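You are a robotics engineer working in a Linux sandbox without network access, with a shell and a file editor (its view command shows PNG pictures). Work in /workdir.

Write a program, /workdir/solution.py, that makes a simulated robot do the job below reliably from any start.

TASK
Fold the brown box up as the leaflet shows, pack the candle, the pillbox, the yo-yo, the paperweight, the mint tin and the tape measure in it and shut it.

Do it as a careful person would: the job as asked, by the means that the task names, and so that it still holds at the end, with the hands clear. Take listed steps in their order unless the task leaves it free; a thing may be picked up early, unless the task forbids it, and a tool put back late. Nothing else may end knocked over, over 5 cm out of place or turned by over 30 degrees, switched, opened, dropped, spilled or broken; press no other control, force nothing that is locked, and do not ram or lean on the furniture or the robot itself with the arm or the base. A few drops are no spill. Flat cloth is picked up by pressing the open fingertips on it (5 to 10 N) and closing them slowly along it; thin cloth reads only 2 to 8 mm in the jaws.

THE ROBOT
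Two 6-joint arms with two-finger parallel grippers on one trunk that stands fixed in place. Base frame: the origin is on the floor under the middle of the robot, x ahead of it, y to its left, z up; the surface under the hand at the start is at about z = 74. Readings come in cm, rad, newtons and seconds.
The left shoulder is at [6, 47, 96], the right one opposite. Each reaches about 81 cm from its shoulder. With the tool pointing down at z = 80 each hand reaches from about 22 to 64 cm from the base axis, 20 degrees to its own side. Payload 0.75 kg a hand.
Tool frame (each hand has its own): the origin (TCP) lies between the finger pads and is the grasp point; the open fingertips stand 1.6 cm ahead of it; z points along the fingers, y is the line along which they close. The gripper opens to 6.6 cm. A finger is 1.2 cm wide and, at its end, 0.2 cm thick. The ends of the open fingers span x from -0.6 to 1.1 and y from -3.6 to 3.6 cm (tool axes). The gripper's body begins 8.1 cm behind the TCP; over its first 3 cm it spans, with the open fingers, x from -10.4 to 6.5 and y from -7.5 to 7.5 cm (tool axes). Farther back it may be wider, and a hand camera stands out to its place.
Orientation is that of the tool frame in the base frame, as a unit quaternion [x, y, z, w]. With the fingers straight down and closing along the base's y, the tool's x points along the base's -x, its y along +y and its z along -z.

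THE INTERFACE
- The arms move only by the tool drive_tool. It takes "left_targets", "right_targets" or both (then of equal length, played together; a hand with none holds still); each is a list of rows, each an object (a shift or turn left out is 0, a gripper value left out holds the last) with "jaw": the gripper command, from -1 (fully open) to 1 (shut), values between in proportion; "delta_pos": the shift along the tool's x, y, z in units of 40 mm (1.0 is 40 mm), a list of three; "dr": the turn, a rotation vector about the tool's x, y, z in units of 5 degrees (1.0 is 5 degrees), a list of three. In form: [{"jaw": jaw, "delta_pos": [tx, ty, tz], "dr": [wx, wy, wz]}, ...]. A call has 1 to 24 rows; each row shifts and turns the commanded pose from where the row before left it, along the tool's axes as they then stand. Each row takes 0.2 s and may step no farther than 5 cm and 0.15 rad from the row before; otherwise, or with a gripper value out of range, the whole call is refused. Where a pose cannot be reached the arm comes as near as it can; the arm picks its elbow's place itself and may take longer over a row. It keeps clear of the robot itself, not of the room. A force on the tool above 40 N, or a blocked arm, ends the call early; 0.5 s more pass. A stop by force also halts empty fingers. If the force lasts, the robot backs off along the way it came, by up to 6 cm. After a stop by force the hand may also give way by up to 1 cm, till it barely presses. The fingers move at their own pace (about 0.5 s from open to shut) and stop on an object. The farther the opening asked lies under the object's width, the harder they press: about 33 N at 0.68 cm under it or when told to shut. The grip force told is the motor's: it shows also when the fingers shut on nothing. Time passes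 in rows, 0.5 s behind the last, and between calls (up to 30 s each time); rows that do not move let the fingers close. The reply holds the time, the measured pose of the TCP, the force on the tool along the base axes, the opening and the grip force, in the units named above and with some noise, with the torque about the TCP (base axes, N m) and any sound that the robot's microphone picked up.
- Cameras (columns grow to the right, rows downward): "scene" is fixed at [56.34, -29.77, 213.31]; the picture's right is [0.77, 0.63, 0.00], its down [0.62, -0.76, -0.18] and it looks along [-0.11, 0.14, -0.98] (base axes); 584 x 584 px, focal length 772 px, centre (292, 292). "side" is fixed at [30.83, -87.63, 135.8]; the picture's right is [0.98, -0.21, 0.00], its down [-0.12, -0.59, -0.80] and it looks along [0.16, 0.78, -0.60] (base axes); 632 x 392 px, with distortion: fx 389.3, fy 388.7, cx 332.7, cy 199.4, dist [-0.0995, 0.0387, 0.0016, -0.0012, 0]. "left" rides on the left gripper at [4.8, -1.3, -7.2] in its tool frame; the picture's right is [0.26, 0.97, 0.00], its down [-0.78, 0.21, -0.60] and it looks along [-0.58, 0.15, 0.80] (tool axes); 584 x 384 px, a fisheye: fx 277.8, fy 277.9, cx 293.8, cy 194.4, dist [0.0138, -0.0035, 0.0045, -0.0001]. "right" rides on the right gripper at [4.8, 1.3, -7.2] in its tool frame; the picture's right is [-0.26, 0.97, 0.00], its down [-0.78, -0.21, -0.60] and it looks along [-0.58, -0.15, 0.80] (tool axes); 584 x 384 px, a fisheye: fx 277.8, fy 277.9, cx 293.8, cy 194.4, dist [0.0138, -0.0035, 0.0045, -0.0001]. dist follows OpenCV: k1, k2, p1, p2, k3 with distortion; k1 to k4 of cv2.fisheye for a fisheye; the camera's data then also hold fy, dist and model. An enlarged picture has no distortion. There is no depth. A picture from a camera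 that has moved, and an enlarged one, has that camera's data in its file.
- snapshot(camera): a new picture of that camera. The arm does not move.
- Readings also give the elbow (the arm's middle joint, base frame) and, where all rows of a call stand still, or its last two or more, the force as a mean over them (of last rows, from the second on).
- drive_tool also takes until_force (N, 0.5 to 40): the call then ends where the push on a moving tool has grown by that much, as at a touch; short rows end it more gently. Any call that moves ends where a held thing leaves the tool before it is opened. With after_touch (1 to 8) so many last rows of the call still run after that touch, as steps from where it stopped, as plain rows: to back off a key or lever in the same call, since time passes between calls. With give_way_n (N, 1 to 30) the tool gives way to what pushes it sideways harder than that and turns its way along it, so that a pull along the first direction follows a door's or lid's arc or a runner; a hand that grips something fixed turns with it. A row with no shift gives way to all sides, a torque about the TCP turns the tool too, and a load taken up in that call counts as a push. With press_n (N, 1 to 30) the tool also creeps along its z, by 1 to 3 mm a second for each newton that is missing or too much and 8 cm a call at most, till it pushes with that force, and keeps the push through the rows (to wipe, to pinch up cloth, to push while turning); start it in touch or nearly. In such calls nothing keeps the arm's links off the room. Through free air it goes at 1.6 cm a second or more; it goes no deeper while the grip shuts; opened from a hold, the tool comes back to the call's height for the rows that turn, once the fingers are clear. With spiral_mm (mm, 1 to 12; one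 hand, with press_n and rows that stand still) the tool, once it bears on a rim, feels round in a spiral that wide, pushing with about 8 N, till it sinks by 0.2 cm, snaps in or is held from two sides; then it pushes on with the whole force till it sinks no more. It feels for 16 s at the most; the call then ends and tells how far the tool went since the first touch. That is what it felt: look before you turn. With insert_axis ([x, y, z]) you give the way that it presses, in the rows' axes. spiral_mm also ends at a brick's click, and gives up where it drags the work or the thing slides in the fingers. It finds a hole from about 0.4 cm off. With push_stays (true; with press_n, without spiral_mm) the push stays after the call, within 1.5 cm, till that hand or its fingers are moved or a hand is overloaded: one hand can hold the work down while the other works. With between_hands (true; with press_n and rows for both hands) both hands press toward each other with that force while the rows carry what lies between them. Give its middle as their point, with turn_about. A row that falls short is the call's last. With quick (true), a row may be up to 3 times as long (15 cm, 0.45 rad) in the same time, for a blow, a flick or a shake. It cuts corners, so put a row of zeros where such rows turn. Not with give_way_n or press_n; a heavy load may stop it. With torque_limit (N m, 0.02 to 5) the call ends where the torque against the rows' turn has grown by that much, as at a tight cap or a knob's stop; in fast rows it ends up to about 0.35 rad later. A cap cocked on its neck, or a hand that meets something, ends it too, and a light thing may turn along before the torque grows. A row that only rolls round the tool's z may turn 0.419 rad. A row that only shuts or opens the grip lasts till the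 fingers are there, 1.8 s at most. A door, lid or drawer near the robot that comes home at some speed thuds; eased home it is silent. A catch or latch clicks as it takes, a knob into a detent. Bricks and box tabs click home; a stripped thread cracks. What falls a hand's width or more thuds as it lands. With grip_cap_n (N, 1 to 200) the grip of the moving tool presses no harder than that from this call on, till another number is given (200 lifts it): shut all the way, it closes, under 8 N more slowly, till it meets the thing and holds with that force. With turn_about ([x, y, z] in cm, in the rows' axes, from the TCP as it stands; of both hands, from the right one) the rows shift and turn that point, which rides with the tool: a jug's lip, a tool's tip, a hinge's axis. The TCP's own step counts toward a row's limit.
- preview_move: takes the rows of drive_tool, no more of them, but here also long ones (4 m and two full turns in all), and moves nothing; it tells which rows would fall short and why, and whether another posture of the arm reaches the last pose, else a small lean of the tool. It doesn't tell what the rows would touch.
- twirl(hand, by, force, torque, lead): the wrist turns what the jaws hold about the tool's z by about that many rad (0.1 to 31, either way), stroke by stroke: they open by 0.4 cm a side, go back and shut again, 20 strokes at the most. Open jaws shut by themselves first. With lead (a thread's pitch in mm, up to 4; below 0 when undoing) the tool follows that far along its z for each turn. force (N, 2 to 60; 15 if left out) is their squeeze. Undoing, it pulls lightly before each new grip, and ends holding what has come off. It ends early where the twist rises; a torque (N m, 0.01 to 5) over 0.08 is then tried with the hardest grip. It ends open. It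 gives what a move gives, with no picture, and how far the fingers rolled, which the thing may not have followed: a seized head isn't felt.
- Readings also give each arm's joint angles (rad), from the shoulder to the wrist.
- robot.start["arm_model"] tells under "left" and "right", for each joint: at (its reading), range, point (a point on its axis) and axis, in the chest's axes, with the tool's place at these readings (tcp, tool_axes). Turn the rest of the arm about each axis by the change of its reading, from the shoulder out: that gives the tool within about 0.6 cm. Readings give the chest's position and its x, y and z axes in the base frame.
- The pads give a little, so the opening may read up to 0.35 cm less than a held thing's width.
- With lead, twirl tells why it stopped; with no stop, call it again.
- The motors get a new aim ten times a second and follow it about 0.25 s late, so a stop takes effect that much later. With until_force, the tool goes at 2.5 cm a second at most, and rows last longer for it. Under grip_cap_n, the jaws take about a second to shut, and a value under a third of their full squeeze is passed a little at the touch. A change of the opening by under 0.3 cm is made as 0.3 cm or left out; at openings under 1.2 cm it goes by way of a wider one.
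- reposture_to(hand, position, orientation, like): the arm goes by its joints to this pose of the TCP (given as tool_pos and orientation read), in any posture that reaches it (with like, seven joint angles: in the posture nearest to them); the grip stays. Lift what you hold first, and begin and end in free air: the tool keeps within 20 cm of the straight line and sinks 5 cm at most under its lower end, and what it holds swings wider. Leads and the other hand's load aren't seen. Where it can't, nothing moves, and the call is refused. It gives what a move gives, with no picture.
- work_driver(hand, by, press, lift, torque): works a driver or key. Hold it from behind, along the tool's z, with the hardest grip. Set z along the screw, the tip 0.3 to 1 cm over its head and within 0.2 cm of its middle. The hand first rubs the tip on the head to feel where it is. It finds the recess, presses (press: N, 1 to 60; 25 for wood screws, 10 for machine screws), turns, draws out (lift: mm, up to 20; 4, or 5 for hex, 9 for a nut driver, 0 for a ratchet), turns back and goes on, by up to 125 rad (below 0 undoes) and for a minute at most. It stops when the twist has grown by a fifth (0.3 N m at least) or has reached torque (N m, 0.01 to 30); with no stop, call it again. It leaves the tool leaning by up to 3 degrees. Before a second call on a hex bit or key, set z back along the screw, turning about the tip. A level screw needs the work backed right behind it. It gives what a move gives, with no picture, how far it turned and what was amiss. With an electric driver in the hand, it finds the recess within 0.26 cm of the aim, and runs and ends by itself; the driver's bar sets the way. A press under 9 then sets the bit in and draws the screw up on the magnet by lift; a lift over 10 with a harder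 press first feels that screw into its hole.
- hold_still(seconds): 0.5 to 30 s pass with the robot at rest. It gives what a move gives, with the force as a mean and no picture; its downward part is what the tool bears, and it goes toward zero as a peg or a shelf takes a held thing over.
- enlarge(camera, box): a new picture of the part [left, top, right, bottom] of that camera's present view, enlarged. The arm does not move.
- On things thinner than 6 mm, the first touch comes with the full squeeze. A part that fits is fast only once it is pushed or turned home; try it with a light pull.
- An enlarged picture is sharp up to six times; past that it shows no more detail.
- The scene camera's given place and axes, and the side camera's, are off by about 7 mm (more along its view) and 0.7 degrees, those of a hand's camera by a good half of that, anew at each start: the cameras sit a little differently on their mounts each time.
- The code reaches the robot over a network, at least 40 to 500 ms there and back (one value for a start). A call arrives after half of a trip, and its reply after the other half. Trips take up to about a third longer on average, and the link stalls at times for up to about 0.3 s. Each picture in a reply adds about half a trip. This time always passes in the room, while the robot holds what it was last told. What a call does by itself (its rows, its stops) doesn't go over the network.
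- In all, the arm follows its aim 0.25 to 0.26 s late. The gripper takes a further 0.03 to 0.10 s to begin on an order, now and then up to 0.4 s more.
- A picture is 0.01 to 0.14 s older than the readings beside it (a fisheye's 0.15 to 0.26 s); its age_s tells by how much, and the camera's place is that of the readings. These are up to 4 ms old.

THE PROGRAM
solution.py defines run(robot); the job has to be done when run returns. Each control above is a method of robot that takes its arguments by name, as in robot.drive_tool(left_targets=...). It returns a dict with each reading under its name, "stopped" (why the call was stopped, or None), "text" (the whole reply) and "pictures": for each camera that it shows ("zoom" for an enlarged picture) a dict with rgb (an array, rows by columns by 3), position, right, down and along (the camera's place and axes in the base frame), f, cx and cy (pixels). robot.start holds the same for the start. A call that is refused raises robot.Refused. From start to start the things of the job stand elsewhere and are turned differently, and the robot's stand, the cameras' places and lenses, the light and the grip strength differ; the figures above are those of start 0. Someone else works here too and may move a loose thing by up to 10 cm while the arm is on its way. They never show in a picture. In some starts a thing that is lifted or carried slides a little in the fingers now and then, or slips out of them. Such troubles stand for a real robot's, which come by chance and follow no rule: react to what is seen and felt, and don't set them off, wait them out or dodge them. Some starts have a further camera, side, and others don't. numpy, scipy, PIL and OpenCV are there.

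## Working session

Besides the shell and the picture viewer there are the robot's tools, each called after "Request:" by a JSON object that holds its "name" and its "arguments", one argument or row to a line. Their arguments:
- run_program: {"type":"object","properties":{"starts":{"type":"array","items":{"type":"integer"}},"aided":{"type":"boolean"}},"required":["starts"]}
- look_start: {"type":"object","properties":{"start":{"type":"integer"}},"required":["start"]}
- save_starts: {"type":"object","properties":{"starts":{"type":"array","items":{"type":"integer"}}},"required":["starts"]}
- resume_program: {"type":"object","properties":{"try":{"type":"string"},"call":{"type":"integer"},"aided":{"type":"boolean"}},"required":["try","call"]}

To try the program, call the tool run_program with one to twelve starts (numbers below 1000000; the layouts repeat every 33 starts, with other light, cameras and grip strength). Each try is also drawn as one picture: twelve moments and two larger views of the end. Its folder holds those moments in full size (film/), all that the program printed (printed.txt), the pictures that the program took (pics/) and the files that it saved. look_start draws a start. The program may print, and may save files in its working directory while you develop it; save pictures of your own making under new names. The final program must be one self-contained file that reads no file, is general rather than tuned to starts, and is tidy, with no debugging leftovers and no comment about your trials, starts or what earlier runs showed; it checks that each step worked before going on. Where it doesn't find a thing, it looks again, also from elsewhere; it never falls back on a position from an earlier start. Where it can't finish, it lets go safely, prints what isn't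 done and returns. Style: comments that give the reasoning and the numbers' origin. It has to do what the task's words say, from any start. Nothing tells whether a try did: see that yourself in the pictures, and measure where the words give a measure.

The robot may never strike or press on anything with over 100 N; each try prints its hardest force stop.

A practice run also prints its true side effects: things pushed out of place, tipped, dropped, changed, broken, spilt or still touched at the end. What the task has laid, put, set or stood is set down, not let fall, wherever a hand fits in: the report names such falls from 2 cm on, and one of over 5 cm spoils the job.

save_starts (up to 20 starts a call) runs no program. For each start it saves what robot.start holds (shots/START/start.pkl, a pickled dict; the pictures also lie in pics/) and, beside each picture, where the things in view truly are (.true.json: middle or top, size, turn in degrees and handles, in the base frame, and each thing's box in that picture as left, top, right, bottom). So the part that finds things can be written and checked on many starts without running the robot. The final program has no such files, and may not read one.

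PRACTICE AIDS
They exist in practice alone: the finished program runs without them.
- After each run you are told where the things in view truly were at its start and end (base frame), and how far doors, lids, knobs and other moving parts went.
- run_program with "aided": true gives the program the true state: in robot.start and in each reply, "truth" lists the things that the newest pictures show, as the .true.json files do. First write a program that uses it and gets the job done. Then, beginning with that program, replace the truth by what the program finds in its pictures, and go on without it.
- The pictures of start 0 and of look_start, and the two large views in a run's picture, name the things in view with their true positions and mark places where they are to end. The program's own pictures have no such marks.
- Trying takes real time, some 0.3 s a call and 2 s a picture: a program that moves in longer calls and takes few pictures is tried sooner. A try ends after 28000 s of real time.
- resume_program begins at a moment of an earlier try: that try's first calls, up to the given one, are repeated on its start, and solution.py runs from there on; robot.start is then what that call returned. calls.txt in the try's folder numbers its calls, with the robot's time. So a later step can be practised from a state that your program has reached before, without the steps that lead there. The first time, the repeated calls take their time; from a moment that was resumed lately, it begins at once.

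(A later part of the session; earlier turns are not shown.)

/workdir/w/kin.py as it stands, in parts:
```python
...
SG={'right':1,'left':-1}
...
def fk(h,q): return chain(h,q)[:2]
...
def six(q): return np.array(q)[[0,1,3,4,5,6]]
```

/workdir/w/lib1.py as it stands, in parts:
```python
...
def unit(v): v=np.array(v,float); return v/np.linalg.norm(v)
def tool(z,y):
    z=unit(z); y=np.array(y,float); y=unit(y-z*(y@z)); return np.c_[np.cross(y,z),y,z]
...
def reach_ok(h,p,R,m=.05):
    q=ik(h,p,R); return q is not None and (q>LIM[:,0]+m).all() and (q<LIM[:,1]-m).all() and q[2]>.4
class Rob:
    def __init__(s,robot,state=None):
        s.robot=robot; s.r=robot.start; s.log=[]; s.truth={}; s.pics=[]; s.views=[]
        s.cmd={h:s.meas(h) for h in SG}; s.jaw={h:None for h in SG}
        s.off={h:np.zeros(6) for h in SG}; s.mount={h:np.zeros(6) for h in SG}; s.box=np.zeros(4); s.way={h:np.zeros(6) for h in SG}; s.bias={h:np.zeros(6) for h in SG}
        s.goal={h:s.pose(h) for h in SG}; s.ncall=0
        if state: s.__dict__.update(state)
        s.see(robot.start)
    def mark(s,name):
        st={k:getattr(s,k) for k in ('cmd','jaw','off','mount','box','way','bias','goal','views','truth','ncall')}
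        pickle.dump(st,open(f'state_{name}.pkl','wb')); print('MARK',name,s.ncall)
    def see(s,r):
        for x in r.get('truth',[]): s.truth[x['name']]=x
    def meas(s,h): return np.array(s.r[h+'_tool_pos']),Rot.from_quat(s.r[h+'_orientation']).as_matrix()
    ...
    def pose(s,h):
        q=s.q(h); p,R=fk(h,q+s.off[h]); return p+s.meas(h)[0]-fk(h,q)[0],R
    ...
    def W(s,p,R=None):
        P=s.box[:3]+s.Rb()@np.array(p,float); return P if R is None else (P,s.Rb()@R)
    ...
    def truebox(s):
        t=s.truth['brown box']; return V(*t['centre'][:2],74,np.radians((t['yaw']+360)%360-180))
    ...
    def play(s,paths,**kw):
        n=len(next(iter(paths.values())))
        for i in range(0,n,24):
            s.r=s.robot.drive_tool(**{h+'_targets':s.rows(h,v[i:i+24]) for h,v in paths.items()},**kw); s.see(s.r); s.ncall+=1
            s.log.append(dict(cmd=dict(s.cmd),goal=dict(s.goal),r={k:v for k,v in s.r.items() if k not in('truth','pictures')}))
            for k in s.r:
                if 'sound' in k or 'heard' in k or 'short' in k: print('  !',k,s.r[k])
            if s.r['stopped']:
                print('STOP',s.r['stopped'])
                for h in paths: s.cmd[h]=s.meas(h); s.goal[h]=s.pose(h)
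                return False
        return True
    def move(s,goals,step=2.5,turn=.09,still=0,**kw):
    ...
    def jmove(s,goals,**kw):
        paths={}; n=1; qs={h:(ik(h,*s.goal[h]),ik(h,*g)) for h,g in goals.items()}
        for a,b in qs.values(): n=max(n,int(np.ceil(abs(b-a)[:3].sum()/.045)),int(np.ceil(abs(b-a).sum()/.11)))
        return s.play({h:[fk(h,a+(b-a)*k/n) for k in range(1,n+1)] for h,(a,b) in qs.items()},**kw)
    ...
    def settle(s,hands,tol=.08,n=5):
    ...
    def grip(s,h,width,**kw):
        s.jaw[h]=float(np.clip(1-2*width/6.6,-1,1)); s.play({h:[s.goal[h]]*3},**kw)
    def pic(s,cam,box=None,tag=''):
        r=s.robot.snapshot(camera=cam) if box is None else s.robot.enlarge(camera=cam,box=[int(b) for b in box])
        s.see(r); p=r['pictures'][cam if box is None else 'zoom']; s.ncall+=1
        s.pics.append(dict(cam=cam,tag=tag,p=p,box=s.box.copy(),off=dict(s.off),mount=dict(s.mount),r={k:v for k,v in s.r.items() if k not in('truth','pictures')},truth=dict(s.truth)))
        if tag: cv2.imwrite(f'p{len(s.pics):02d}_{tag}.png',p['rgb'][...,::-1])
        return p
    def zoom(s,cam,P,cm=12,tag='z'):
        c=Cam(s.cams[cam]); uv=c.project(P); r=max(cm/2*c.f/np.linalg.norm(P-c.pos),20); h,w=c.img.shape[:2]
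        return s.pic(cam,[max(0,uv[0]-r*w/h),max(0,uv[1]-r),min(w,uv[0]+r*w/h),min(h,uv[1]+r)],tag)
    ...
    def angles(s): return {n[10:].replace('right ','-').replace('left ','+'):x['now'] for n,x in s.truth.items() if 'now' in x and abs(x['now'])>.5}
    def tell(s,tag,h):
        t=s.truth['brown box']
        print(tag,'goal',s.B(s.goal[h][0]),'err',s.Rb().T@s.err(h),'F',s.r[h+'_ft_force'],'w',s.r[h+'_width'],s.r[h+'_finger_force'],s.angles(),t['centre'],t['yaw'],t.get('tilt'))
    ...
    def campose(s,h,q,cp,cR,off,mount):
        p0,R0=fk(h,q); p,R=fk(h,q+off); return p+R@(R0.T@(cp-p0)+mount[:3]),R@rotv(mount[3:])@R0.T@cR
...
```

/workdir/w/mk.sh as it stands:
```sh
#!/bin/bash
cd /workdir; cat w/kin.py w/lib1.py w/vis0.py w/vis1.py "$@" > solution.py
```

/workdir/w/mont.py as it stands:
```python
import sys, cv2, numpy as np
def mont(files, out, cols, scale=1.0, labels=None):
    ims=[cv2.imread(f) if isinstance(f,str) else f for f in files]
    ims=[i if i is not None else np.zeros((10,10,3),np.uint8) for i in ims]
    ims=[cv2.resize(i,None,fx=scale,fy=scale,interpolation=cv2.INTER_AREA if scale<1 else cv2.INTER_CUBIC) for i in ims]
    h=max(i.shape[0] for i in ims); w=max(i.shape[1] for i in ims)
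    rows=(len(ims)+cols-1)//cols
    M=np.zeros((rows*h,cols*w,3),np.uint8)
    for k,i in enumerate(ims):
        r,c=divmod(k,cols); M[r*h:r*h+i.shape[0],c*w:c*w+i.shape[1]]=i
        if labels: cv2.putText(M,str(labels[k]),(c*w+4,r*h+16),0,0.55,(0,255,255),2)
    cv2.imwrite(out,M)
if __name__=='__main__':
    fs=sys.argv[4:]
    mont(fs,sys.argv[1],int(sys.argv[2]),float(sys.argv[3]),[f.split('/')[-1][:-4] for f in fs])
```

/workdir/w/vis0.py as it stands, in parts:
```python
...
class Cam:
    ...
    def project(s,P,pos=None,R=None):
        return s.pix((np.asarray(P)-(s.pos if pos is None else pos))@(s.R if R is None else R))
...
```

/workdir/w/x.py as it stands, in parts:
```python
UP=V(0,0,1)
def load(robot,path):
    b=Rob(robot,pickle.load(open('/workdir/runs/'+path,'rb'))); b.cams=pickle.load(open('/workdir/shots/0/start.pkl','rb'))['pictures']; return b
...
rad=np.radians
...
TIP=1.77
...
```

View /workdir/w/m.png

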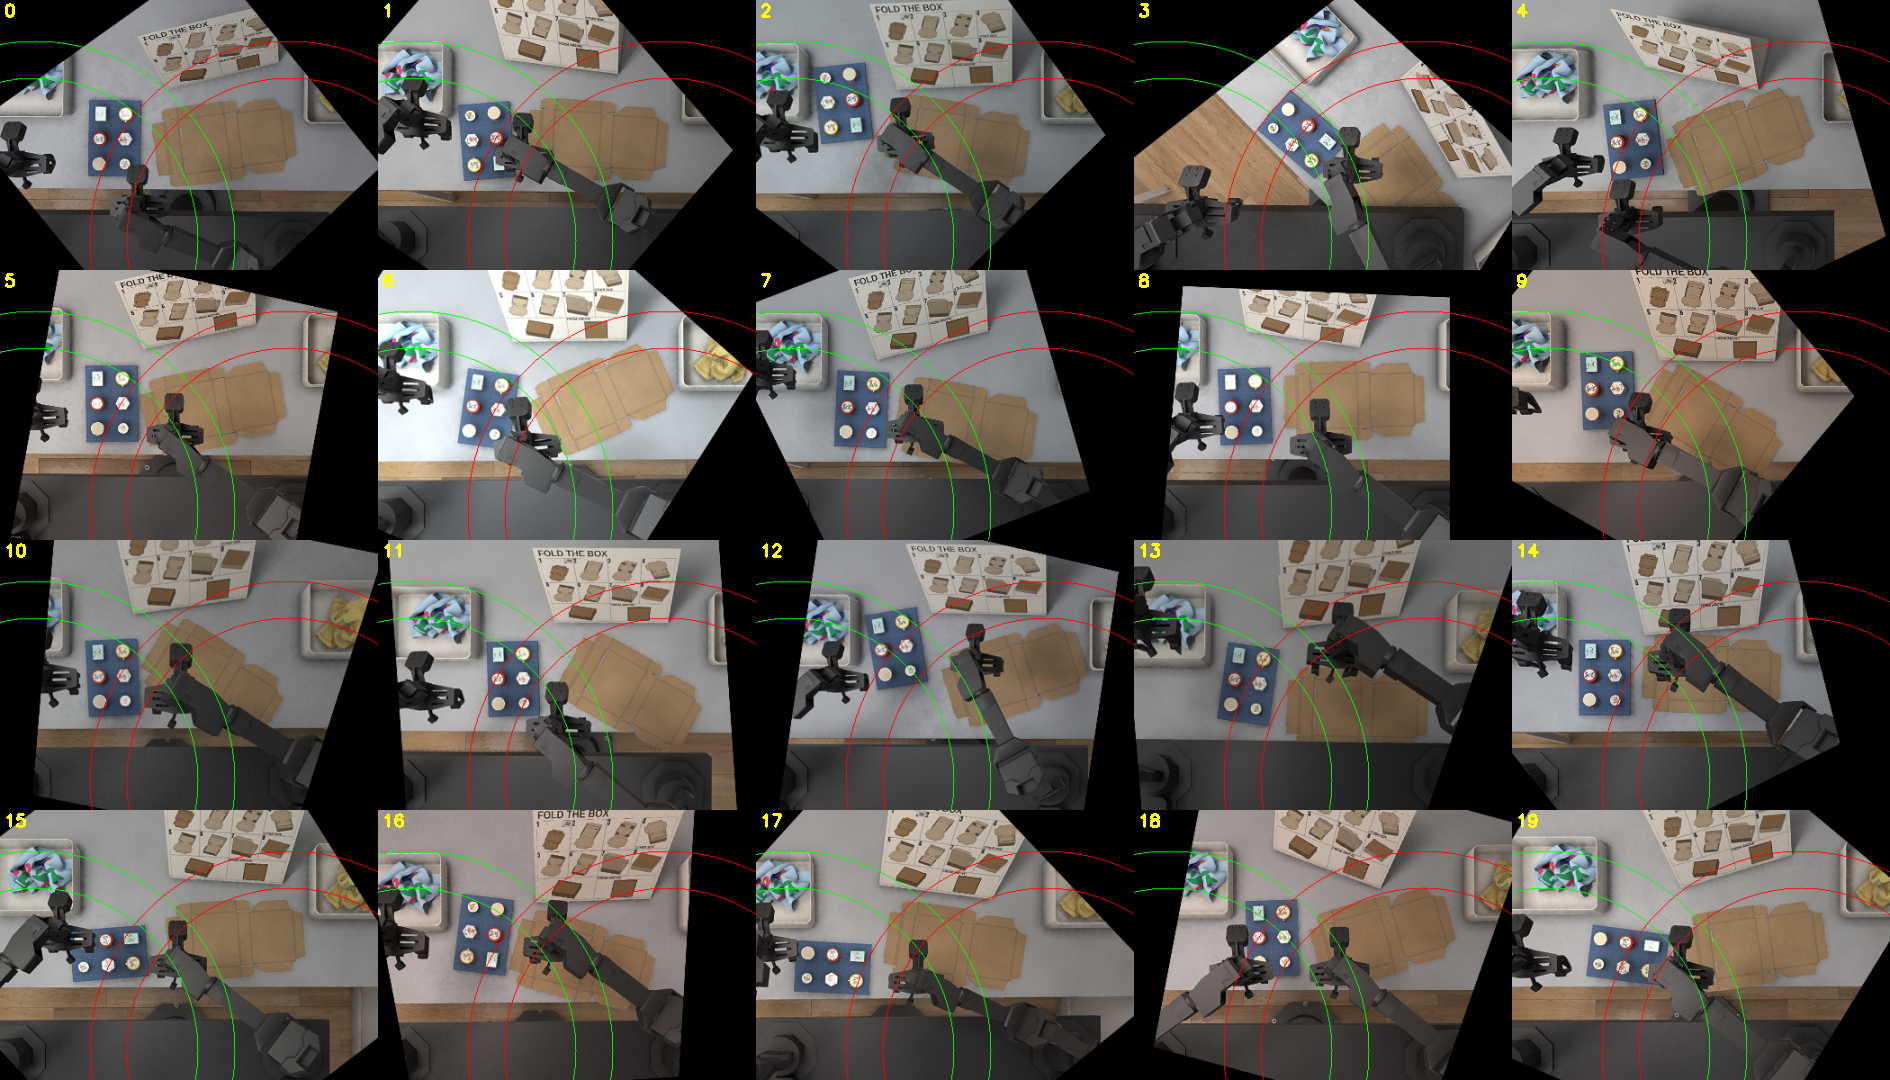

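```bash
cd /workdir; tail -8 runs/011_start0/calls.txt | cut -c1-200; cat > w/e5.py <<'E'
def arc_pose(b,C,o,th,r,lean,sg,along=V(0,0,0)):
    # closed tips at radius r on the flap at angle th; tool leaning by lean (deg, + = hand toward inside)
    th=rad(th); T=C+r*(o*np.cos(th)+UP*np.sin(th)); ph=rad(lean); z=unit(o*np.sin(ph)-UP*np.cos(ph)); u=o*np.cos(ph)+UP*np.sin(ph)
    return b.W(T-z*TIP,tool(z,sg*u))
def run(robot):
    b=load(robot,'007_start0/state_cal.pkl'); h='right'; b.r=robot.start
    for k in SG: b.cmd[k]=b.meas(k) if k==h else b.cmd[k]; 
    b.goal[h]=b.pose(h); b.pic('scene'); b.box=b.truebox(); print(b.angles())
    o=V(-1,0,0); sg=1; C=V(-10.15,0,.15)
    # left holds the floor
    zl=unit(V(.25,-.7,-.8)); Rl=tool(zl,V(1,.35,0)); b.jaw['left']=-1
    hold=lambda z:b.W(V(2,5.5,z)-zl*TIP,Rl)
    print(reach_ok('left',*hold(0)))
    b.jmove({h:arc_pose(b,C+UP*6+o*2,o,0,5,0,sg)})
    b.jmove({'left':hold(6)}); b.move({'left':hold(-.3)},step=1); b.tell('hold','left')
    b.grip(h,0,grip_cap_n=20)
    b.move({h:arc_pose(b,C+o*1.5,o,15,4.5,-25,sg)})
    b.move({h:arc_pose(b,C,o,15,3.5,-30,sg)},step=.7); b.tell('under',h)
    a0=15
    for top in (90,110,130,150,165,178):
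        path=[arc_pose(b,C,o,a,3.3,np.clip(a-55,-30,20),sg) for a in np.arange(a0,top+.1,(top-a0)/np.ceil((top-a0)/6))]
        b.play({h:path+path[-1:]*2}); b.tell(f'top{top}',h)
        if top in(130,178): b.zoom('side',b.W(V(-8,0,2)),20,'a')
        b.play({h:path[::-1]}); print('   rest',b.angles())
    b.r=robot.hold_still(seconds=20); b.see(b.r); print(b.angles()); b.zoom('side',b.W(V(-8,0,2)),20,'a')
E
w/mk.sh w/x.py w/e5.py
```

```text
135 224.0 s drive_tool
136 225.9 s drive_tool
137 227.7 s drive_tool
138 227.8 s snapshot
139 233.3 s drive_tool
140 238.7 s drive_tool
141 240.0 s drive_tool
142 240.1 s snapshot
```

Request:
{"name": "resume_program", "arguments": {
  "try": "011_start0",
  "call": 137,
  "aided": true
}}

```text
start 0: the program ran to its end; ended at 329 s after 29 calls; force stops 0; side effects: favour box is still touched; picture: runs/012_start0/film.png
truly, at the start (base frame, cm): brown box middle [41.4, -15.2, 74.1], turned -172.0 degrees; candle middle [34.2, 22.2, 76.2], turned -90.0 degrees; brown box inside top [41.5, -15.3, 74.3], turned -172.0 degrees; pillbox middle [34.2, 13.2, 75.8], turned -90.0 degrees; yo-yo middle [43.2, 22.1, 76.2], turned -90.0 degrees; paperweight middle [43.2, 13.1, 75.9], turned -90.0 degrees; mint tin middle [52.2, 22.1, 75.7], turned -90.0 degrees; tape measure middle [51.9, 13.1, 75.7], turned -90.0 degrees; blue kit board middle [43.2, 17.6, 74.4], turned -90.0 degrees; brown box right front ear middle [27.7, -5.7, 74.1], turned to -0.0 degrees (shut 90.0, open 0.0); brown box wall top middle [39.7, -1.8, 74.1], turned to -0.0 degrees (shut 90.0, open 0.0); brown box front wall middle [40.0, -4.3, 74.1], turned to -0.0 degrees (shut 90.0, open 0.0); brown box inner wall middle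 [39.3, 0.8, 74.1], turned to 0.0 degrees (shut 90.0, open 0.0); brown box right side middle [29.1, -16.8, 74.1], turned to 0.0 degrees (shut 90.0, open 0.0); brown box left front ear middle [52.3, -2.4, 74.1], turned to -0.0 degrees (shut 90.0, open 0.0); brown box right back ear middle [30.6, -27.6, 74.1], turned to 0.0 degrees (shut 90.0, open 0.0)
truly, at the end (base frame, cm): brown box middle [45.0, -14.7, 74.1], turned -172.0 degrees; candle middle [34.2, 22.2, 76.2], turned -90.0 degrees; brown box inside top [45.0, -14.9, 74.3], turned -172.0 degrees; pillbox middle [34.2, 13.2, 75.8], turned -90.0 degrees; yo-yo middle [43.2, 22.1, 76.2], turned -90.0 degrees; paperweight middle [43.2, 13.1, 75.9], turned -90.0 degrees; mint tin middle [52.2, 22.1, 75.7], turned -90.0 degrees; tape measure middle [51.9, 13.1, 75.7], turned -90.0 degrees; brown box front wall middle [43.5, -3.9, 74.2], turned to 0.0 degrees (shut 90.0, open 0.0); brown box wall top middle [43.1, -1.4, 74.2], turned to -0.0 degrees (shut 90.0, open 0.0); brown box right side middle [33.1, -16.4, 75.4], turned to 33.6 degrees (shut 90.0, open 0.0); brown box inner wall middle [42.8, 1.2, 74.2], turned to -0.0 degrees (shut 90.0, open 0.0); brown box left front ear middle [55.7, -2.0, 74.2], turned to 0.0 degrees (shut 90.0, open 0.0); brown box left side middle [57.3, -13.1, 74.2], turned to 0.0 degrees (shut 90.0, open 0.0); brown box right front ear middle [31.5, -5.3, 75.4], turned to -0.0 degrees (shut 90.0, open 0.0); brown box right back ear middle [34.6, -27.1, 75.4], turned to -0.0 degrees (shut 90.0, open 0.0)
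truly, parts that move: brown box right front ear turns from 90 (shut) to 0 (open) degrees: -0 at the start, -0 to -0 on the way, -0 at the end; brown box wall top turns from 90 (shut) to 0 (open) degrees: -0 at the start, -0 to -0 on the way, -0 at the end; brown box front wall turns from 90 (shut) to 0 (open) degrees: -0 at the start, -0 to -0 on the way, 0 at the end; brown box inner wall turns from 90 (shut) to 0 (open) degrees: 0 at the start, 0 to 0 on the way, -0 at the end; brown box right side turns from 90 (shut) to 0 (open) degrees: 0 at the start, 0 to 69.6 on the way, 33.6 at the end; brown box left front ear turns from 90 (shut) to 0 (open) degrees: -0 at the start, -0 to -0 on the way, 0 at the end; brown box right back ear turns from 90 (shut) to 0 (open) degrees: 0 at the start, 0 to 0 on the way, -0 at the end; brown box right lid wing turns from 90 (shut) to 0 (open) degrees: 0 at the start, 0 to 0 on the way, 0 at the end
{'-side': 33.6}
True
hold goal [1.59 6.63 1.  ] err [ 0.34 -0.42  1.22] F [-8.9, 11.8, 14.3] w 6.59 0.1 {'-side': 33.6} [44.6, -14.7, 74.1] -172.0 0
under goal [-14.42  -0.     2.59] err [-0.13 -0.12  1.28] F [-5.0, -5.2, 7.5] w 0.0 0.1 {'-side': 33.1} [44.7, -14.7, 74.1] -172.0 0
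top90 goal [-9.54 -0.    5.11] err [-0.52 -0.13  0.85] F [-9.0, -7.9, 1.8] w 0.0 0.1 {'-side': 33.6} [44.9, -14.7, 74.1] -172.0 0
   rest {'-side': 33.6}
top110 goal [-8.42 -0.    4.91] err [-0.93 -0.07  1.19] F [-9.9, -7.7, 2.6] w 0.0 0.0 {'-side': 33.6} [44.9, -14.7, 74.1] -172.0 0
   rest {'-side': 33.6}
top130 goal [-7.42 -0.    4.34] err [-1.57 -0.13  2.06] F [-11.1, -9.5, 2.3] w 0.0 0.0 {'-side': 33.6} [44.9, -14.7, 74.1] -172.0 0
   rest {'-side': 33.6}
top150 goal [-6.69 -0.    3.46] err [-1.87 -0.12  3.26] F [-10.4, -9.2, 5.2] w 0.0 0.1 {'-side': 33.6} [45.0, -14.7, 74.1] -172.0 0
   rest {'-side': 33.6}
top165 goal [-6.36  0.    2.67] err [-2.31 -0.13  4.13] F [-9.8, -8.5, 5.2] w 0.0 0.1 {'-side': 33.6} [45.0, -14.7, 74.1] -172.0 0
   rest {'-side': 33.6}
top178 goal [-6.25  0.    1.93] err [-2.36 -0.11  4.86] F [-8.7, -6.8, 4.6] w 0.0 0.1 {'-side': 33.6} [45.0, -14.7, 74.1] -172.0 0
   rest {'-side': 33.6}
{'-side': 33.6}
```

```bash
cd /workdir; python3 w/mont.py w/m.png 3 .7 runs/012_start0/p*_*.png runs/012_start0/film/*1[01]*.png; ls runs/012_start0/film
```

```text
00_152s.png
01_161s.png
02_180s.png
03_193s.png
04_203s.png
05_226s.png
06_228s.png
07_257s.png
08_270s.png
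09_287s.png
10_329s.png
11_329s.png
```

View /workdir/w/m.png

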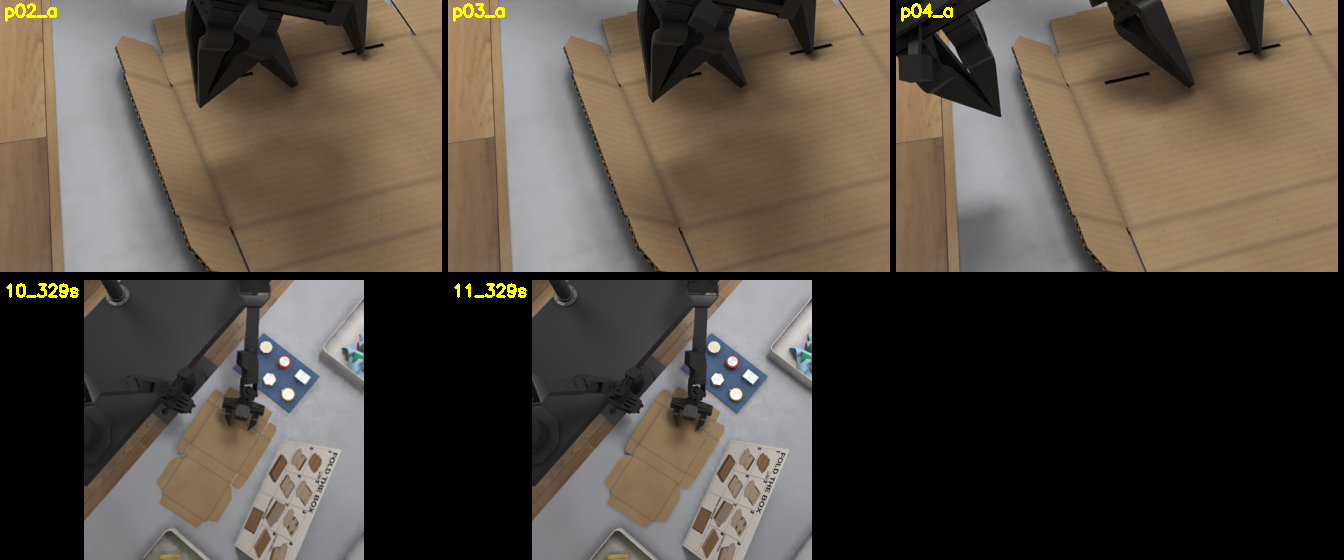

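```bash
cd /workdir; python3 - <<'E'
s=open('w/lib1.py').read()
s=s.replace("""            for k in s.r:
                if 'sound' in k or 'heard' in k or 'short' in k: print('  !',k,s.r[k])
""","""            for l in s.r['text'].split('\\n'):
                if l.strip() and not l.startswith(('left_','right_','time_s','chest')) and l not in s.said: print('  !',l[:230]); s.said.add(l if 'click' not in l and 'thud' not in l else '')
""").replace("s.views=[]\n","s.views=[]; s.said=set()\n",1)
open('w/lib1.py','w').write(s)
E
cat > w/e5.py <<'E'
def face_pose(b,C,o,th,L,depth,lean,w,sg):
    # the outer finger's inner face touches the flap's edge (or its tip the flap's outer face)
    t=rad(th); e=o*np.cos(t)+UP*np.sin(t); n=o*np.sin(t)-UP*np.cos(t); ph=rad(lean); z=o*np.sin(ph)-UP*np.cos(ph); u=o*np.cos(ph)+UP*np.sin(ph)
    f=z*np.cos(rad(6))-u*np.sin(rad(6)); T=C+e*L+n*.15+depth*(f if f@n>0 else -e)
    return b.W(T-u*w/2-z*TIP,tool(z,sg*u))
def run(robot):
    b=load(robot,'007_start0/state_cal.pkl'); h='right'; b.r=robot.start
    b.cmd[h]=b.meas(h); b.goal[h]=b.pose(h); b.pic('scene'); b.box=b.truebox(); print(b.angles())
    o=V(-1,0,0); sg=1; C=V(-10.15,0,.15); b.jaw[h]=-1
    b.jmove({h:face_pose(b,C+UP*5+o*2,o,25,4.55,1.3,-25,6.6,sg)})
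    b.move({h:face_pose(b,C+o*1,o,25,4.55,1.3,-25,6.6,sg)}); b.settle([h]); b.tell('under',h); b.zoom('side',b.W(V(-9,0,2)),16,'a')
    a0=25
    for top in (90,110,130,150,165,178):
        path=[face_pose(b,C,o,a,4.55,1.3,np.clip((a-75)/2,-25,0),6.6,sg) for a in np.arange(a0,top+.1,(top-a0)/np.ceil((top-a0)/6))]
        b.play({h:path+path[-1:]*2}); b.tell(f'top{top}',h)
        if top in(130,178): b.zoom('side',b.W(V(-8,0,2)),16,'a')
        b.play({h:path[::-1]}); print('   rest',b.angles()); b.box=b.truebox(); a0=b.angles()['-side']-10
    b.r=robot.hold_still(seconds=20); b.see(b.r); print(b.angles()); b.zoom('side',b.W(V(-8,0,2)),16,'a')
E
w/mk.sh w/x.py w/e5.py
```

```text
(no output)
```

Request:
{"name": "resume_program", "arguments": {
  "try": "011_start0",
  "call": 137,
  "aided": true
}}

```text
start 0: the program crashed; ended at 262 s after 17 calls; force stops 0; side effects: none; picture: runs/013_start0/film.png
truly, at the start (base frame, cm): brown box middle [41.4, -15.2, 74.1], turned -172.0 degrees; candle middle [34.2, 22.2, 76.2], turned -90.0 degrees; brown box inside top [41.5, -15.3, 74.3], turned -172.0 degrees; pillbox middle [34.2, 13.2, 75.8], turned -90.0 degrees; yo-yo middle [43.2, 22.1, 76.2], turned -90.0 degrees; paperweight middle [43.2, 13.1, 75.9], turned -90.0 degrees; mint tin middle [52.2, 22.1, 75.7], turned -90.0 degrees; tape measure middle [51.9, 13.1, 75.7], turned -90.0 degrees; blue kit board middle [43.2, 17.6, 74.4], turned -90.0 degrees; brown box right front ear middle [27.7, -5.7, 74.1], turned to -0.0 degrees (shut 90.0, open 0.0); brown box wall top middle [39.7, -1.8, 74.1], turned to -0.0 degrees (shut 90.0, open 0.0); brown box front wall middle [40.0, -4.3, 74.1], turned to -0.0 degrees (shut 90.0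, open 0.0); brown box inner wall middle [39.3, 0.8, 74.1], turned to 0.0 degrees (shut 90.0, open 0.0); brown box right side middle [29.1, -16.8, 74.1], turned to 0.0 degrees (shut 90.0, open 0.0); brown box left front ear middle [52.3, -2.4, 74.1], turned to -0.0 degrees (shut 90.0, open 0.0); brown box right back ear middle [30.6, -27.6, 74.1], turned to 0.0 degrees (shut 90.0, open 0.0)
truly, at the end (base frame, cm): brown box middle [57.5, -12.4, 74.2], turned -175.0 degrees; candle middle [34.2, 22.2, 76.2], turned -90.0 degrees; brown box inside top [57.5, -12.5, 74.3], turned -175.0 degrees; pillbox middle [34.2, 13.2, 75.8], turned -90.0 degrees; yo-yo middle [43.2, 22.1, 76.2], turned -90.0 degrees; paperweight middle [43.2, 13.1, 75.9], turned -90.0 degrees; mint tin middle [52.2, 22.1, 75.7], turned -90.0 degrees; tape measure middle [51.9, 13.1, 75.7], turned -90.0 degrees; brown box right side middle [45.5, -13.5, 75.4], turned to 33.7 degrees (shut 90.0, open 0.0); brown box right back ear middle [46.5, -24.3, 75.4], turned to -0.1 degrees (shut 90.0, open 0.0); brown box right front ear middle [44.4, -2.4, 75.4], turned to -0.1 degrees (shut 90.0, open 0.0); blue kit board middle [43.2, 17.6, 74.4], turned -90.0 degrees; brown box back wall middle [58.5, -23.2, 74.2], turned to -0.1 degrees (shut 90.0, open 0.0); brown box front wall middle [56.4, -1.5, 74.1], turned to 0.0 degrees (shut 90.0, open 0.0); brown box wall top middle [56.2, 1.1, 74.2], turned to 0.0 degrees (shut 90.0, open 0.0); brown box right lid wing middle [48.1, -35.0, 74.2], turned to 0.4 degrees (shut 90.0, open 0.0)
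truly, parts that move: brown box right front ear turns from 90 (shut) to 0 (open) degrees: -0 at the start, -0.1 to -0 on the way, -0.1 at the end; brown box wall top turns from 90 (shut) to 0 (open) degrees: -0 at the start, -0 to -0 on the way, 0 at the end; brown box front wall turns from 90 (shut) to 0 (open) degrees: -0 at the start, -0 to 0.1 on the way, 0 at the end; brown box inner wall turns from 90 (shut) to 0 (open) degrees: 0 at the start, 0 to 0 on the way, 0 at the end; brown box right side turns from 90 (shut) to 0 (open) degrees: 0 at the start, 0 to 36.7 on the way, 33.7 at the end; brown box left front ear turns from 90 (shut) to 0 (open) degrees: -0 at the start, -0 to -0 on the way, -0 at the end; brown box right back ear turns from 90 (shut) to 0 (open) degrees: 0 at the start, -0.1 to 0 on the way, -0.1 at the end; brown box back wall turns from 90 (shut) to 0 (open) degrees: -0 at the start, -0.3 to -0 on the way, -0.1 at the end
{'-side': 33.6}
  ! right joints allow a turn about the tool's z of: [3.142, -2.967]
  ! right joints allow a turn about the tool's z of: [2.967, -0.873]
  ! right joints allow a turn about the tool's z of: [2.967, -1.047]
under goal [-12.42  -0.     3.82] err [-0.07 -0.04 -0.04] F [-1.1, -0.5, -6.1] w 6.59 0.1 {'-side': 33.6} [44.3, -14.2, 74.2] -172.0 0
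  ! right joints allow a turn about the tool's z of: [3.84, -2.094]
top90 goal [-7.    0.    5.17] err [-0.22  0.09  0.09] F [-7.4, -8.1, 1.7] w 6.59 0.1 {'-side': 33.6} [47.8, -14.2, 75.2] -175.0 4
   rest {'-side': 33.4}
top110 goal [-5.88 -0.    5.03] err [-0.43  0.2   0.04] F [-9.6, -8.7, 1.8] w 6.59 0.7 {'-side': 33.9} [52.2, -13.1, 75.1] -173.0 4
   rest {'-side': 33.7}
  ! right joints allow a turn about the tool's z of: [4.014, -1.92]
top130 goal [-4.88 -0.    4.51] err [-0.41  0.4   0.12] F [-12.6, -9.9, 3.0] w 6.59 0.4 {'-side': 36.7} [57.4, -12.3, 74.8] -175.0 3
  ! right joints allow a turn about the tool's z of: [3.316, -2.793]
   rest {'-side': 33.7}
Traceback (most recent call last):
  File "solution.py", line 305, in run
    b.play({h:path+path[-1:]*2}); b.tell(f'top{top}',h)
    ~~~~~~^^^^^^^^^^^^^^^^^^^^^^
  File "solution.py", line 85, in play
    s.r=s.robot.drive_tool(**{h+'_targets':s.rows(h,v[i:i+24]) for h,v in paths.items()},**kw); s.see(s.r); s.ncall+=1
        ~~~~~~~~~~~~~~~~~~^^^^^^^^^^^^^^^^^^^^^^^^^^^^^^^^^^^^^^^^^^^^^^^^^^^^^^^^^^^^^^^^^^^^
Refused: row 1 steps farther than a row can; nothing moved
```

```bash
cd /workdir; sed -i "s/not l.startswith(('left_','right_','time_s','chest'))/not l.startswith(('left_','right_','time_s','chest','left joints','right joints'))/" w/lib1.py
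cat >> w/x.py <<'E'
def gpose(b,C,o,th,r,sg,shift=0,jaw=None):
    t=rad(th); e=o*np.cos(t)+UP*np.sin(t); u=o*np.sin(t)-UP*np.cos(t)
    return b.W(C+e*(r+TIP)-u*shift,tool(-e,sg*u))+(() if jaw is None else (float(np.clip(1-2*jaw/6.6,-1,1)),))
def groll(b,h,C,o,r,sg,a0,a1,turn=5,**kw):
    n=int(abs(a1-a0)/turn+.99) or 1
    return b.play({h:[gpose(b,C,o,a0+(a1-a0)*k/n,r,sg) for k in range(1,n+1)]},**kw)
E
cat > w/e5.py <<'E'
def run(robot):
    b=load(robot,'007_start0/state_cal.pkl'); h='right'; b.r=robot.start
    b.cmd[h]=b.meas(h); b.goal[h]=b.pose(h); b.pic('scene'); b.box=b.truebox(); print(b.angles())
    o=V(-1,0,0); sg=1; C=V(-10.15,0,.15); b.jaw[h]=0
    b.jmove({h:gpose(b,C,o,50,7,sg,-.3)})
    b.move({h:gpose(b,C,o,50,2.2,sg,-.3)},step=1); b.tell('under',h); b.zoom('side',b.W(V(-9,0,2)),16,'a')
    b.play({h:[gpose(b,C,o,50,2.2,sg,-.3*(1-k/6),3.3*(1-k/6)) for k in range(1,7)]},grip_cap_n=200); b.grip(h,0); b.tell('grip',h)
    a=50
    for top in (70,90,110,125,140):
        groll(b,h,C,o,2.2,sg,a,top); b.tell(f'top{top}',h); m=b.angles()['-side']
        if top in(90,140): b.zoom('side',b.W(V(-8,0,2)),16,'a')
        a=max(50,m*.55); groll(b,h,C,o,2.2,sg,top,a); b.grip(h,3); print('   rest',b.angles()); b.box=b.truebox(); b.grip(h,0)
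    b.grip(h,3)
    b.r=robot.hold_still(seconds=20); b.see(b.r); print(b.angles()); b.zoom('side',b.W(V(-8,0,2)),16,'a'); b.mark('s1')
E
w/mk.sh w/x.py w/e5.py
```

```text
(no output)
```

Request:
{"name": "resume_program", "arguments": {
  "try": "011_start0",
  "call": 137,
  "aided": true
}}

```text
start 0: the program ran to its end; ended at 306 s after 32 calls; force stops 0; side effects: none; picture: runs/014_start0/film.png
truly, at the start (base frame, cm): brown box middle [41.4, -15.2, 74.1], turned -172.0 degrees; candle middle [34.2, 22.2, 76.2], turned -90.0 degrees; brown box inside top [41.5, -15.3, 74.3], turned -172.0 degrees; pillbox middle [34.2, 13.2, 75.8], turned -90.0 degrees; yo-yo middle [43.2, 22.1, 76.2], turned -90.0 degrees; paperweight middle [43.2, 13.1, 75.9], turned -90.0 degrees; mint tin middle [52.2, 22.1, 75.7], turned -90.0 degrees; tape measure middle [51.9, 13.1, 75.7], turned -90.0 degrees; blue kit board middle [43.2, 17.6, 74.4], turned -90.0 degrees; brown box right front ear middle [27.7, -5.7, 74.1], turned to -0.0 degrees (shut 90.0, open 0.0); brown box wall top middle [39.7, -1.8, 74.1], turned to -0.0 degrees (shut 90.0, open 0.0); brown box front wall middle [40.0, -4.3, 74.1], turned to -0.0 degrees (shut 90.0, open 0.0); brown box inner wall middle [39.3, 0.8, 74.1], turned to 0.0 degrees (shut 90.0, open 0.0); brown box right side middle [29.1, -16.8, 74.1], turned to 0.0 degrees (shut 90.0, open 0.0); brown box left front ear middle [52.3, -2.4, 74.1], turned to -0.0 degrees (shut 90.0, open 0.0); brown box right back ear middle [30.6, -27.6, 74.1], turned to 0.0 degrees (shut 90.0, open 0.0)
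truly, at the end (base frame, cm): brown box middle [44.3, -14.2, 74.2], turned -172.0 degrees; candle middle [34.2, 22.2, 76.2], turned -90.0 degrees; brown box inside top [44.3, -14.3, 74.3], turned -172.0 degrees; pillbox middle [34.2, 13.2, 75.8], turned -90.0 degrees; yo-yo middle [43.2, 22.1, 76.2], turned -90.0 degrees; paperweight middle [43.2, 13.1, 75.9], turned -90.0 degrees; mint tin middle [52.2, 22.1, 75.7], turned -90.0 degrees; tape measure middle [51.9, 13.1, 75.7], turned -90.0 degrees; brown box right side middle [32.4, -15.9, 75.4], turned to 33.6 degrees (shut 90.0, open 0.0); brown box right back ear middle [33.9, -26.6, 75.4], turned to -0.0 degrees (shut 90.0, open 0.0); brown box right front ear middle [30.8, -4.8, 75.4], turned to -0.0 degrees (shut 90.0, open 0.0); brown box back wall middle [45.8, -25.0, 74.2], turned to -0.0 degrees (shut 90.0, open 0.0); blue kit board middle [43.2, 17.6, 74.4], turned -90.0 degrees; brown box front wall middle [42.7, -3.4, 74.2], turned to 0.0 degrees (shut 90.0, open 0.0); brown box wall top middle [42.4, -0.8, 74.2], turned to -0.0 degrees (shut 90.0, open 0.0); brown box right lid wing middle [36.0, -37.2, 74.2], turned to 0.0 degrees (shut 90.0, open 0.0)
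truly, parts that move: brown box right front ear turns from 90 (shut) to 0 (open) degrees: -0 at the start, -0 to -0 on the way, -0 at the end; brown box wall top turns from 90 (shut) to 0 (open) degrees: -0 at the start, -0 to -0 on the way, -0 at the end; brown box front wall turns from 90 (shut) to 0 (open) degrees: -0 at the start, -0 to -0 on the way, 0 at the end; brown box inner wall turns from 90 (shut) to 0 (open) degrees: 0 at the start, 0 to 0 on the way, -0 at the end; brown box right side turns from 90 (shut) to 0 (open) degrees: 0 at the start, 0 to 33.6 on the way, 33.6 at the end; brown box left front ear turns from 90 (shut) to 0 (open) degrees: -0 at the start, -0 to -0 on the way, -0 at the end; brown box right back ear turns from 90 (shut) to 0 (open) degrees: 0 at the start, 0 to 0 on the way, -0 at the end; brown box back wall turns from 90 (shut) to 0 (open) degrees: -0 at the start, -0 to -0 on the way, -0 at the end
{'-side': 33.6}
  ! right hand out of reach, approached as far as the arm can: row 10 (row 10: the arm would meet the robot's body; short by 0.4 cm and 0.017 rad)
  ! right hand out of reach, approached as far as the arm can: row 1 (row 1: the arm would meet the robot's body; short by 1.6 cm and 0.017 rad)
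under goal [-12.93   0.     3.  ] err [-1.89 -0.85  3.88] F [2.2, 8.2, -6.5] w 3.33 0.1 {'-side': 33.6} [44.3, -14.2, 74.2] -172.0 0
grip goal [-12.7   -0.     3.19] err [-1.96 -0.59  4.56] F [-0.4, 1.1, -6.9] w 0.0 24.1 {'-side': 33.6} [44.3, -14.2, 74.2] -172.0 0
top70 goal [-11.51  -0.     3.88] err [-1.97 -0.84  4.76] F [-4.4, -6.9, 1.0] w 0.0 23.7 {'-side': 33.6} [44.3, -14.2, 74.2] -172.0 0
   rest {'-side': 33.6}
top90 goal [-10.15  -0.     4.12] err [-2.   -1.03  4.47] F [-5.9, -7.8, 0.9] w 0.0 25.9 {'-side': 33.6} [44.3, -14.2, 74.2] -172.0 0
   rest {'-side': 33.6}
top110 goal [-8.79  0.    3.88] err [-1.94 -1.16  4.62] F [-8.1, -8.2, 1.5] w 0.0 27.0 {'-side': 33.6} [44.3, -14.2, 74.2] -172.0 0
   rest {'-side': 33.6}
top125 goal [-7.87 -0.    3.4 ] err [-1.88 -1.2   4.57] F [-9.2, -8.5, 1.8] w 0.0 25.9 {'-side': 33.6} [44.3, -14.2, 74.2] -172.0 0
   rest {'-side': 33.6}
top140 goal [-7.11  0.    2.7 ] err [-1.89 -1.17  4.56] F [-13.1, -10.4, 3.6] w 0.0 25.3 {'-side': 33.6} [44.3, -14.2, 74.2] -172.0 0
   rest {'-side': 33.6}
{'-side': 33.6}
MARK s1 125
```

```bash
cd /workdir; python3 - <<'E'
s=open('w/lib1.py').read()
s=s.replace("""            if s.r['stopped']:
                print('STOP'""","""            if 'out of reach' in s.r['text']: raise ValueError('short')
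            if s.r['stopped']:
                print('STOP'""")
open('w/lib1.py','w').write(s)
E
cat > w/e5.py <<'E'
def run(robot):
    b=load(robot,'007_start0/state_cal.pkl'); h='right'; b.r=robot.start
    b.cmd[h]=b.meas(h); b.goal[h]=b.pose(h); b.pic('scene'); b.box=b.truebox(); print(b.angles())
    o=V(-1,0,0); sg=1; C=V(-10.15,0,.15); b.jaw[h]=1-2*4.5/6.6
    b.jmove({h:gpose(b,C,o,68,6,sg,-1.5)})
    b.move({h:gpose(b,C,o,68,1.5,sg,-1.5)},step=1); b.tell('under',h); b.zoom('side',b.W(V(-9,0,2)),16,'a')
    for k in range(1,4):
        b.play({h:[gpose(b,C,o,68,1.5,sg,-1.5*(1-j/9),4.5*(1-j/9)) for j in range(3*k-2,3*k+1)]},grip_cap_n=200); b.tell('close',h)
    b.grip(h,0); b.tell('grip',h)
    a=68
    for top in (70,90,110,125,140):
        groll(b,h,C,o,1.5,sg,a,top); b.tell(f'top{top}',h); m=b.angles()['-side']
        if top in(90,140): b.zoom('side',b.W(V(-8,0,2)),16,'a')
        a=max(68,m*.55); groll(b,h,C,o,1.5,sg,top,a); b.play({h:[gpose(b,C,o,a,1.5,sg,-1.5*j/6,4.5*j/6) for j in range(1,7)]}); print('   rest',b.angles()); b.box=b.truebox()
        if top<140: b.play({h:[gpose(b,C,o,a,1.5,sg,-1.5*j/6,4.5*j/6) for j in range(5,-1,-1)]}); b.grip(h,0)
    b.r=robot.hold_still(seconds=20); b.see(b.r); print(b.angles()); b.zoom('side',b.W(V(-8,0,2)),16,'a'); b.mark('s1')
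E
w/mk.sh w/x.py w/e5.py
```

```text
(no output)
```

Request:
{"name": "resume_program", "arguments": {
  "try": "011_start0",
  "call": 137,
  "aided": true
}}

```text
start 0: the program crashed; ended at 276 s after 29 calls; force stops 0; side effects: favour box right side is still touched; picture: runs/015_start0/film.png
truly, at the start (base frame, cm): brown box middle [41.4, -15.2, 74.1], turned -172.0 degrees; candle middle [34.2, 22.2, 76.2], turned -90.0 degrees; brown box inside top [41.5, -15.3, 74.3], turned -172.0 degrees; pillbox middle [34.2, 13.2, 75.8], turned -90.0 degrees; yo-yo middle [43.2, 22.1, 76.2], turned -90.0 degrees; paperweight middle [43.2, 13.1, 75.9], turned -90.0 degrees; mint tin middle [52.2, 22.1, 75.7], turned -90.0 degrees; tape measure middle [51.9, 13.1, 75.7], turned -90.0 degrees; blue kit board middle [43.2, 17.6, 74.4], turned -90.0 degrees; brown box right front ear middle [27.7, -5.7, 74.1], turned to -0.0 degrees (shut 90.0, open 0.0); brown box wall top middle [39.7, -1.8, 74.1], turned to -0.0 degrees (shut 90.0, open 0.0); brown box front wall middle [40.0, -4.3, 74.1], turned to -0.0 degrees (shut 90.0, open 0.0); brown box inner wall middle [39.3, 0.8, 74.1], turned to 0.0 degrees (shut 90.0, open 0.0); brown box right side middle [29.1, -16.8, 74.1], turned to 0.0 degrees (shut 90.0, open 0.0); brown box left front ear middle [52.3, -2.4, 74.1], turned to -0.0 degrees (shut 90.0, open 0.0); brown box right back ear middle [30.6, -27.6, 74.1], turned to 0.0 degrees (shut 90.0, open 0.0)
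truly, at the end (base frame, cm): brown box middle [49.4, -13.3, 74.2], turned -174.0 degrees; candle middle [34.2, 22.2, 76.2], turned -90.0 degrees; brown box inside top [49.4, -13.5, 74.3], turned -174.0 degrees; pillbox middle [34.2, 13.2, 75.8], turned -90.0 degrees; yo-yo middle [43.2, 22.1, 76.2], turned -90.0 degrees; paperweight middle [43.2, 13.1, 75.9], turned -90.0 degrees; mint tin middle [52.2, 22.1, 75.7], turned -90.0 degrees; tape measure middle [51.9, 13.1, 75.7], turned -90.0 degrees; brown box right side middle [38.4, -14.5, 76.3], turned to 67.5 degrees (shut 90.0, open 0.0); brown box right back ear middle [39.6, -25.3, 76.3], turned to -0.0 degrees (shut 90.0, open 0.0); brown box right front ear middle [37.2, -3.4, 76.3], turned to -0.0 degrees (shut 90.0, open 0.0); brown box front wall middle [48.2, -2.4, 74.2], turned to 0.6 degrees (shut 90.0, open 0.0); brown box back wall middle [50.6, -24.2, 74.2], turned to -0.1 degrees (shut 90.0, open 0.0); brown box wall top middle [47.9, 0.1, 74.2], turned to -0.0 degrees (shut 90.0, open 0.0); brown box inner wall middle [47.7, 2.7, 74.2], turned to -0.0 degrees (shut 90.0, open 0.0); blue kit board middle [43.2, 17.6, 74.4], turned -90.0 degrees
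truly, parts that move: brown box right front ear turns from 90 (shut) to 0 (open) degrees: -0 at the start, -0 to -0 on the way, -0 at the end; brown box wall top turns from 90 (shut) to 0 (open) degrees: -0 at the start, -0 to -0 on the way, -0 at the end; brown box front wall turns from 90 (shut) to 0 (open) degrees: -0 at the start, -0 to 0.6 on the way, 0.6 at the end; brown box inner wall turns from 90 (shut) to 0 (open) degrees: 0 at the start, 0 to 0 on the way, -0 at the end; brown box right side turns from 90 (shut) to 0 (open) degrees: 0 at the start, 0 to 122.7 on the way, 67.5 at the end; brown box left front ear turns from 90 (shut) to 0 (open) degrees: -0 at the start, -0 to -0 on the way, -0 at the end; brown box right back ear turns from 90 (shut) to 0 (open) degrees: 0 at the start, 0 to 0 on the way, -0 at the end; brown box back wall turns from 90 (shut) to 0 (open) degrees: -0 at the start, -0.3 to -0 on the way, -0.1 at the end
{'-side': 33.6}
under goal [-12.77  -0.     2.62] err [0.08 0.02 0.05] F [-3.6, -5.6, 5.1] w 4.51 0.1 {'-side': 33.6} [44.3, -14.2, 74.2] -172.0 0
close goal [-12.3   -0.     2.81] err [-0.04  0.04 -0.04] F [-4.3, -7.1, 3.5] w 3.03 0.3 {'-side': 33.6} [44.4, -14.2, 74.2] -172.0 0
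close goal [-11.84   0.     2.99] err [ 0.04 -0.    0.01] F [-2.9, -2.2, 3.0] w 1.48 0.5 {'-side': 33.7} [45.9, -14.2, 74.2] -173.0 0
close goal [-11.37  -0.     3.18] err [0.27 0.17 0.52] F [-5.9, -8.6, 11.3] w 0.59 21.3 {'-side': 49.1} [46.1, -14.0, 74.1] -173.0 0
grip goal [-11.37  -0.     3.18] err [0.3  0.18 0.54] F [-5.9, -7.8, 11.1] w 0.59 20.9 {'-side': 49.6} [46.1, -14.0, 74.1] -173.0 0
top70 goal [-11.27   0.     3.22] err [0.66 0.17 0.81] F [-2.4, -5.9, 11.1] w 0.33 32.6 {'-side': 58.8} [46.1, -14.0, 74.1] -173.0 0
   rest {'-side': 33.7}
top90 goal [-10.15  -0.     3.42] err [0.97 0.2  1.09] F [-1.8, -4.2, 12.3] w 0.22 33.2 {'-side': 83.0} [47.8, -13.4, 74.1] -173.0 0
   rest {'-side': 40.6}
top110 goal [-9.03  0.    3.22] err [0.2  0.19 0.44] F [-8.7, -7.6, 6.0] w 0.26 14.4 {'-side': 105.7} [49.0, -13.2, 74.1] -173.0 0
   rest {'-side': 52.9}
top125 goal [-8.27  0.    2.83] err [0.07 0.1  0.29] F [-14.2, -11.4, 3.5] w 0.18 25.7 {'front wall': 0.6, '-side': 122.7} [49.4, -13.2, 74.2] -173.0 0
   rest {'front wall': 0.6, '-side': 62.7}
Traceback (most recent call last):
  File "solution.py", line 309, in run
    groll(b,h,C,o,1.5,sg,a,top); b.tell(f'top{top}',h); m=b.angles()['-side']
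    ~~~~~^^^^^^^^^^^^^^^^^^^^^^
  File "solution.py", line 297, in groll
    return b.play({h:[gpose(b,C,o,a0+(a1-a0)*k/n,r,sg) for k in range(1,n+1)]},**kw)
           ~~~~~~^^^^^^^^^^^^^^^^^^^^^^^^^^^^^^^^^^^^^^^^^^^^^^^^^^^^^^^^^^^^^^^^^^^
  File "solution.py", line 85, in play
    s.r=s.robot.drive_tool(**{h+'_targets':s.rows(h,v[i:i+24]) for h,v in paths.items()},**kw); s.see(s.r); s.ncall+=1
                                           ~~~~~~^^^^^^^^^^^^^
  File "solution.py", line 73, in rows
    if q is None: raise ValueError(f'{h} cannot reach {P}')
                  ^^^^^^^^^^^^^^^^^^^^^^^^^^^^^^^^^^^^^^^^^
ValueError: right cannot reach [ 41.7  -14.2   76.25]
```

```bash
cd /workdir
cat > w/t1.py <<'E'
import pickle
exec(open('w/kin.py').read()); exec(open('w/lib1.py').read()); exec(open('w/vis0.py').read())
st=pickle.load(open('runs/007_start0/state_cal.pkl','rb')); print({h:(np.degrees(st['off'][h]),st['mount'][h][:3],np.degrees(st['mount'][h][3:])) for h in SG},st['box'])
L=pickle.load(open('runs/007_start0/log.pkl','rb')); ims=[]
for k in (0,-2):
    P=L['pics'][k]; c=Cam(P['p']); r=P['r']; h='right'; q=six(r[h+'_joint angles']); w=r[h+'_width']
    pos,R=Rob.campose(None,h,q,c.pos,c.R,st['off'][h],st['mount'][h]); p,Q=fk(h,q+st['off'][h])
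    Z=5; x0,y0=150,110; im=cv2.resize(np.clip(c.img[y0:y0+130,x0:x0+300,::-1]*1.6,0,255).astype(np.uint8),None,fx=Z,fy=Z,interpolation=cv2.INTER_CUBIC)
    for s in(-1,1):
        for zz,col in((1.6,(0,255,0)),(0,(255,0,0))):
            for x in(-.6,.6):
                u=(c.project(p+Q@V(x,s*w/2,zz),pos,R)-[x0,y0]+.5)*Z; cv2.circle(im,(int(u[0]),int(u[1])),3,col,-1)
                p0,Q0=fk(h,q); u=(c.project(p0+Q0@V(x,s*w/2,zz))-[x0,y0]+.5)*Z; cv2.circle(im,(int(u[0]),int(u[1])),3,(0,0,255),1)
    ims.append(im)
cv2.imwrite('w/m.png',np.vstack(ims))
E
python3 w/t1.py
```

```text
{'right': (array([-1.29, -0.37,  0.15,  2.71,  1.55, -0.86]), array([ 0.93, -0.15, -0.6 ]), array([-0.02,  0.07, -0.03])), 'left': (array([-1.74, -1.3 ,  1.32,  5.36,  0.44,  0.49]), array([ 0.27, -0.47, -0.53]), array([ 0.08, -0.07, -0.02]))} [ 41.18 -15.27  74.     0.14]
```

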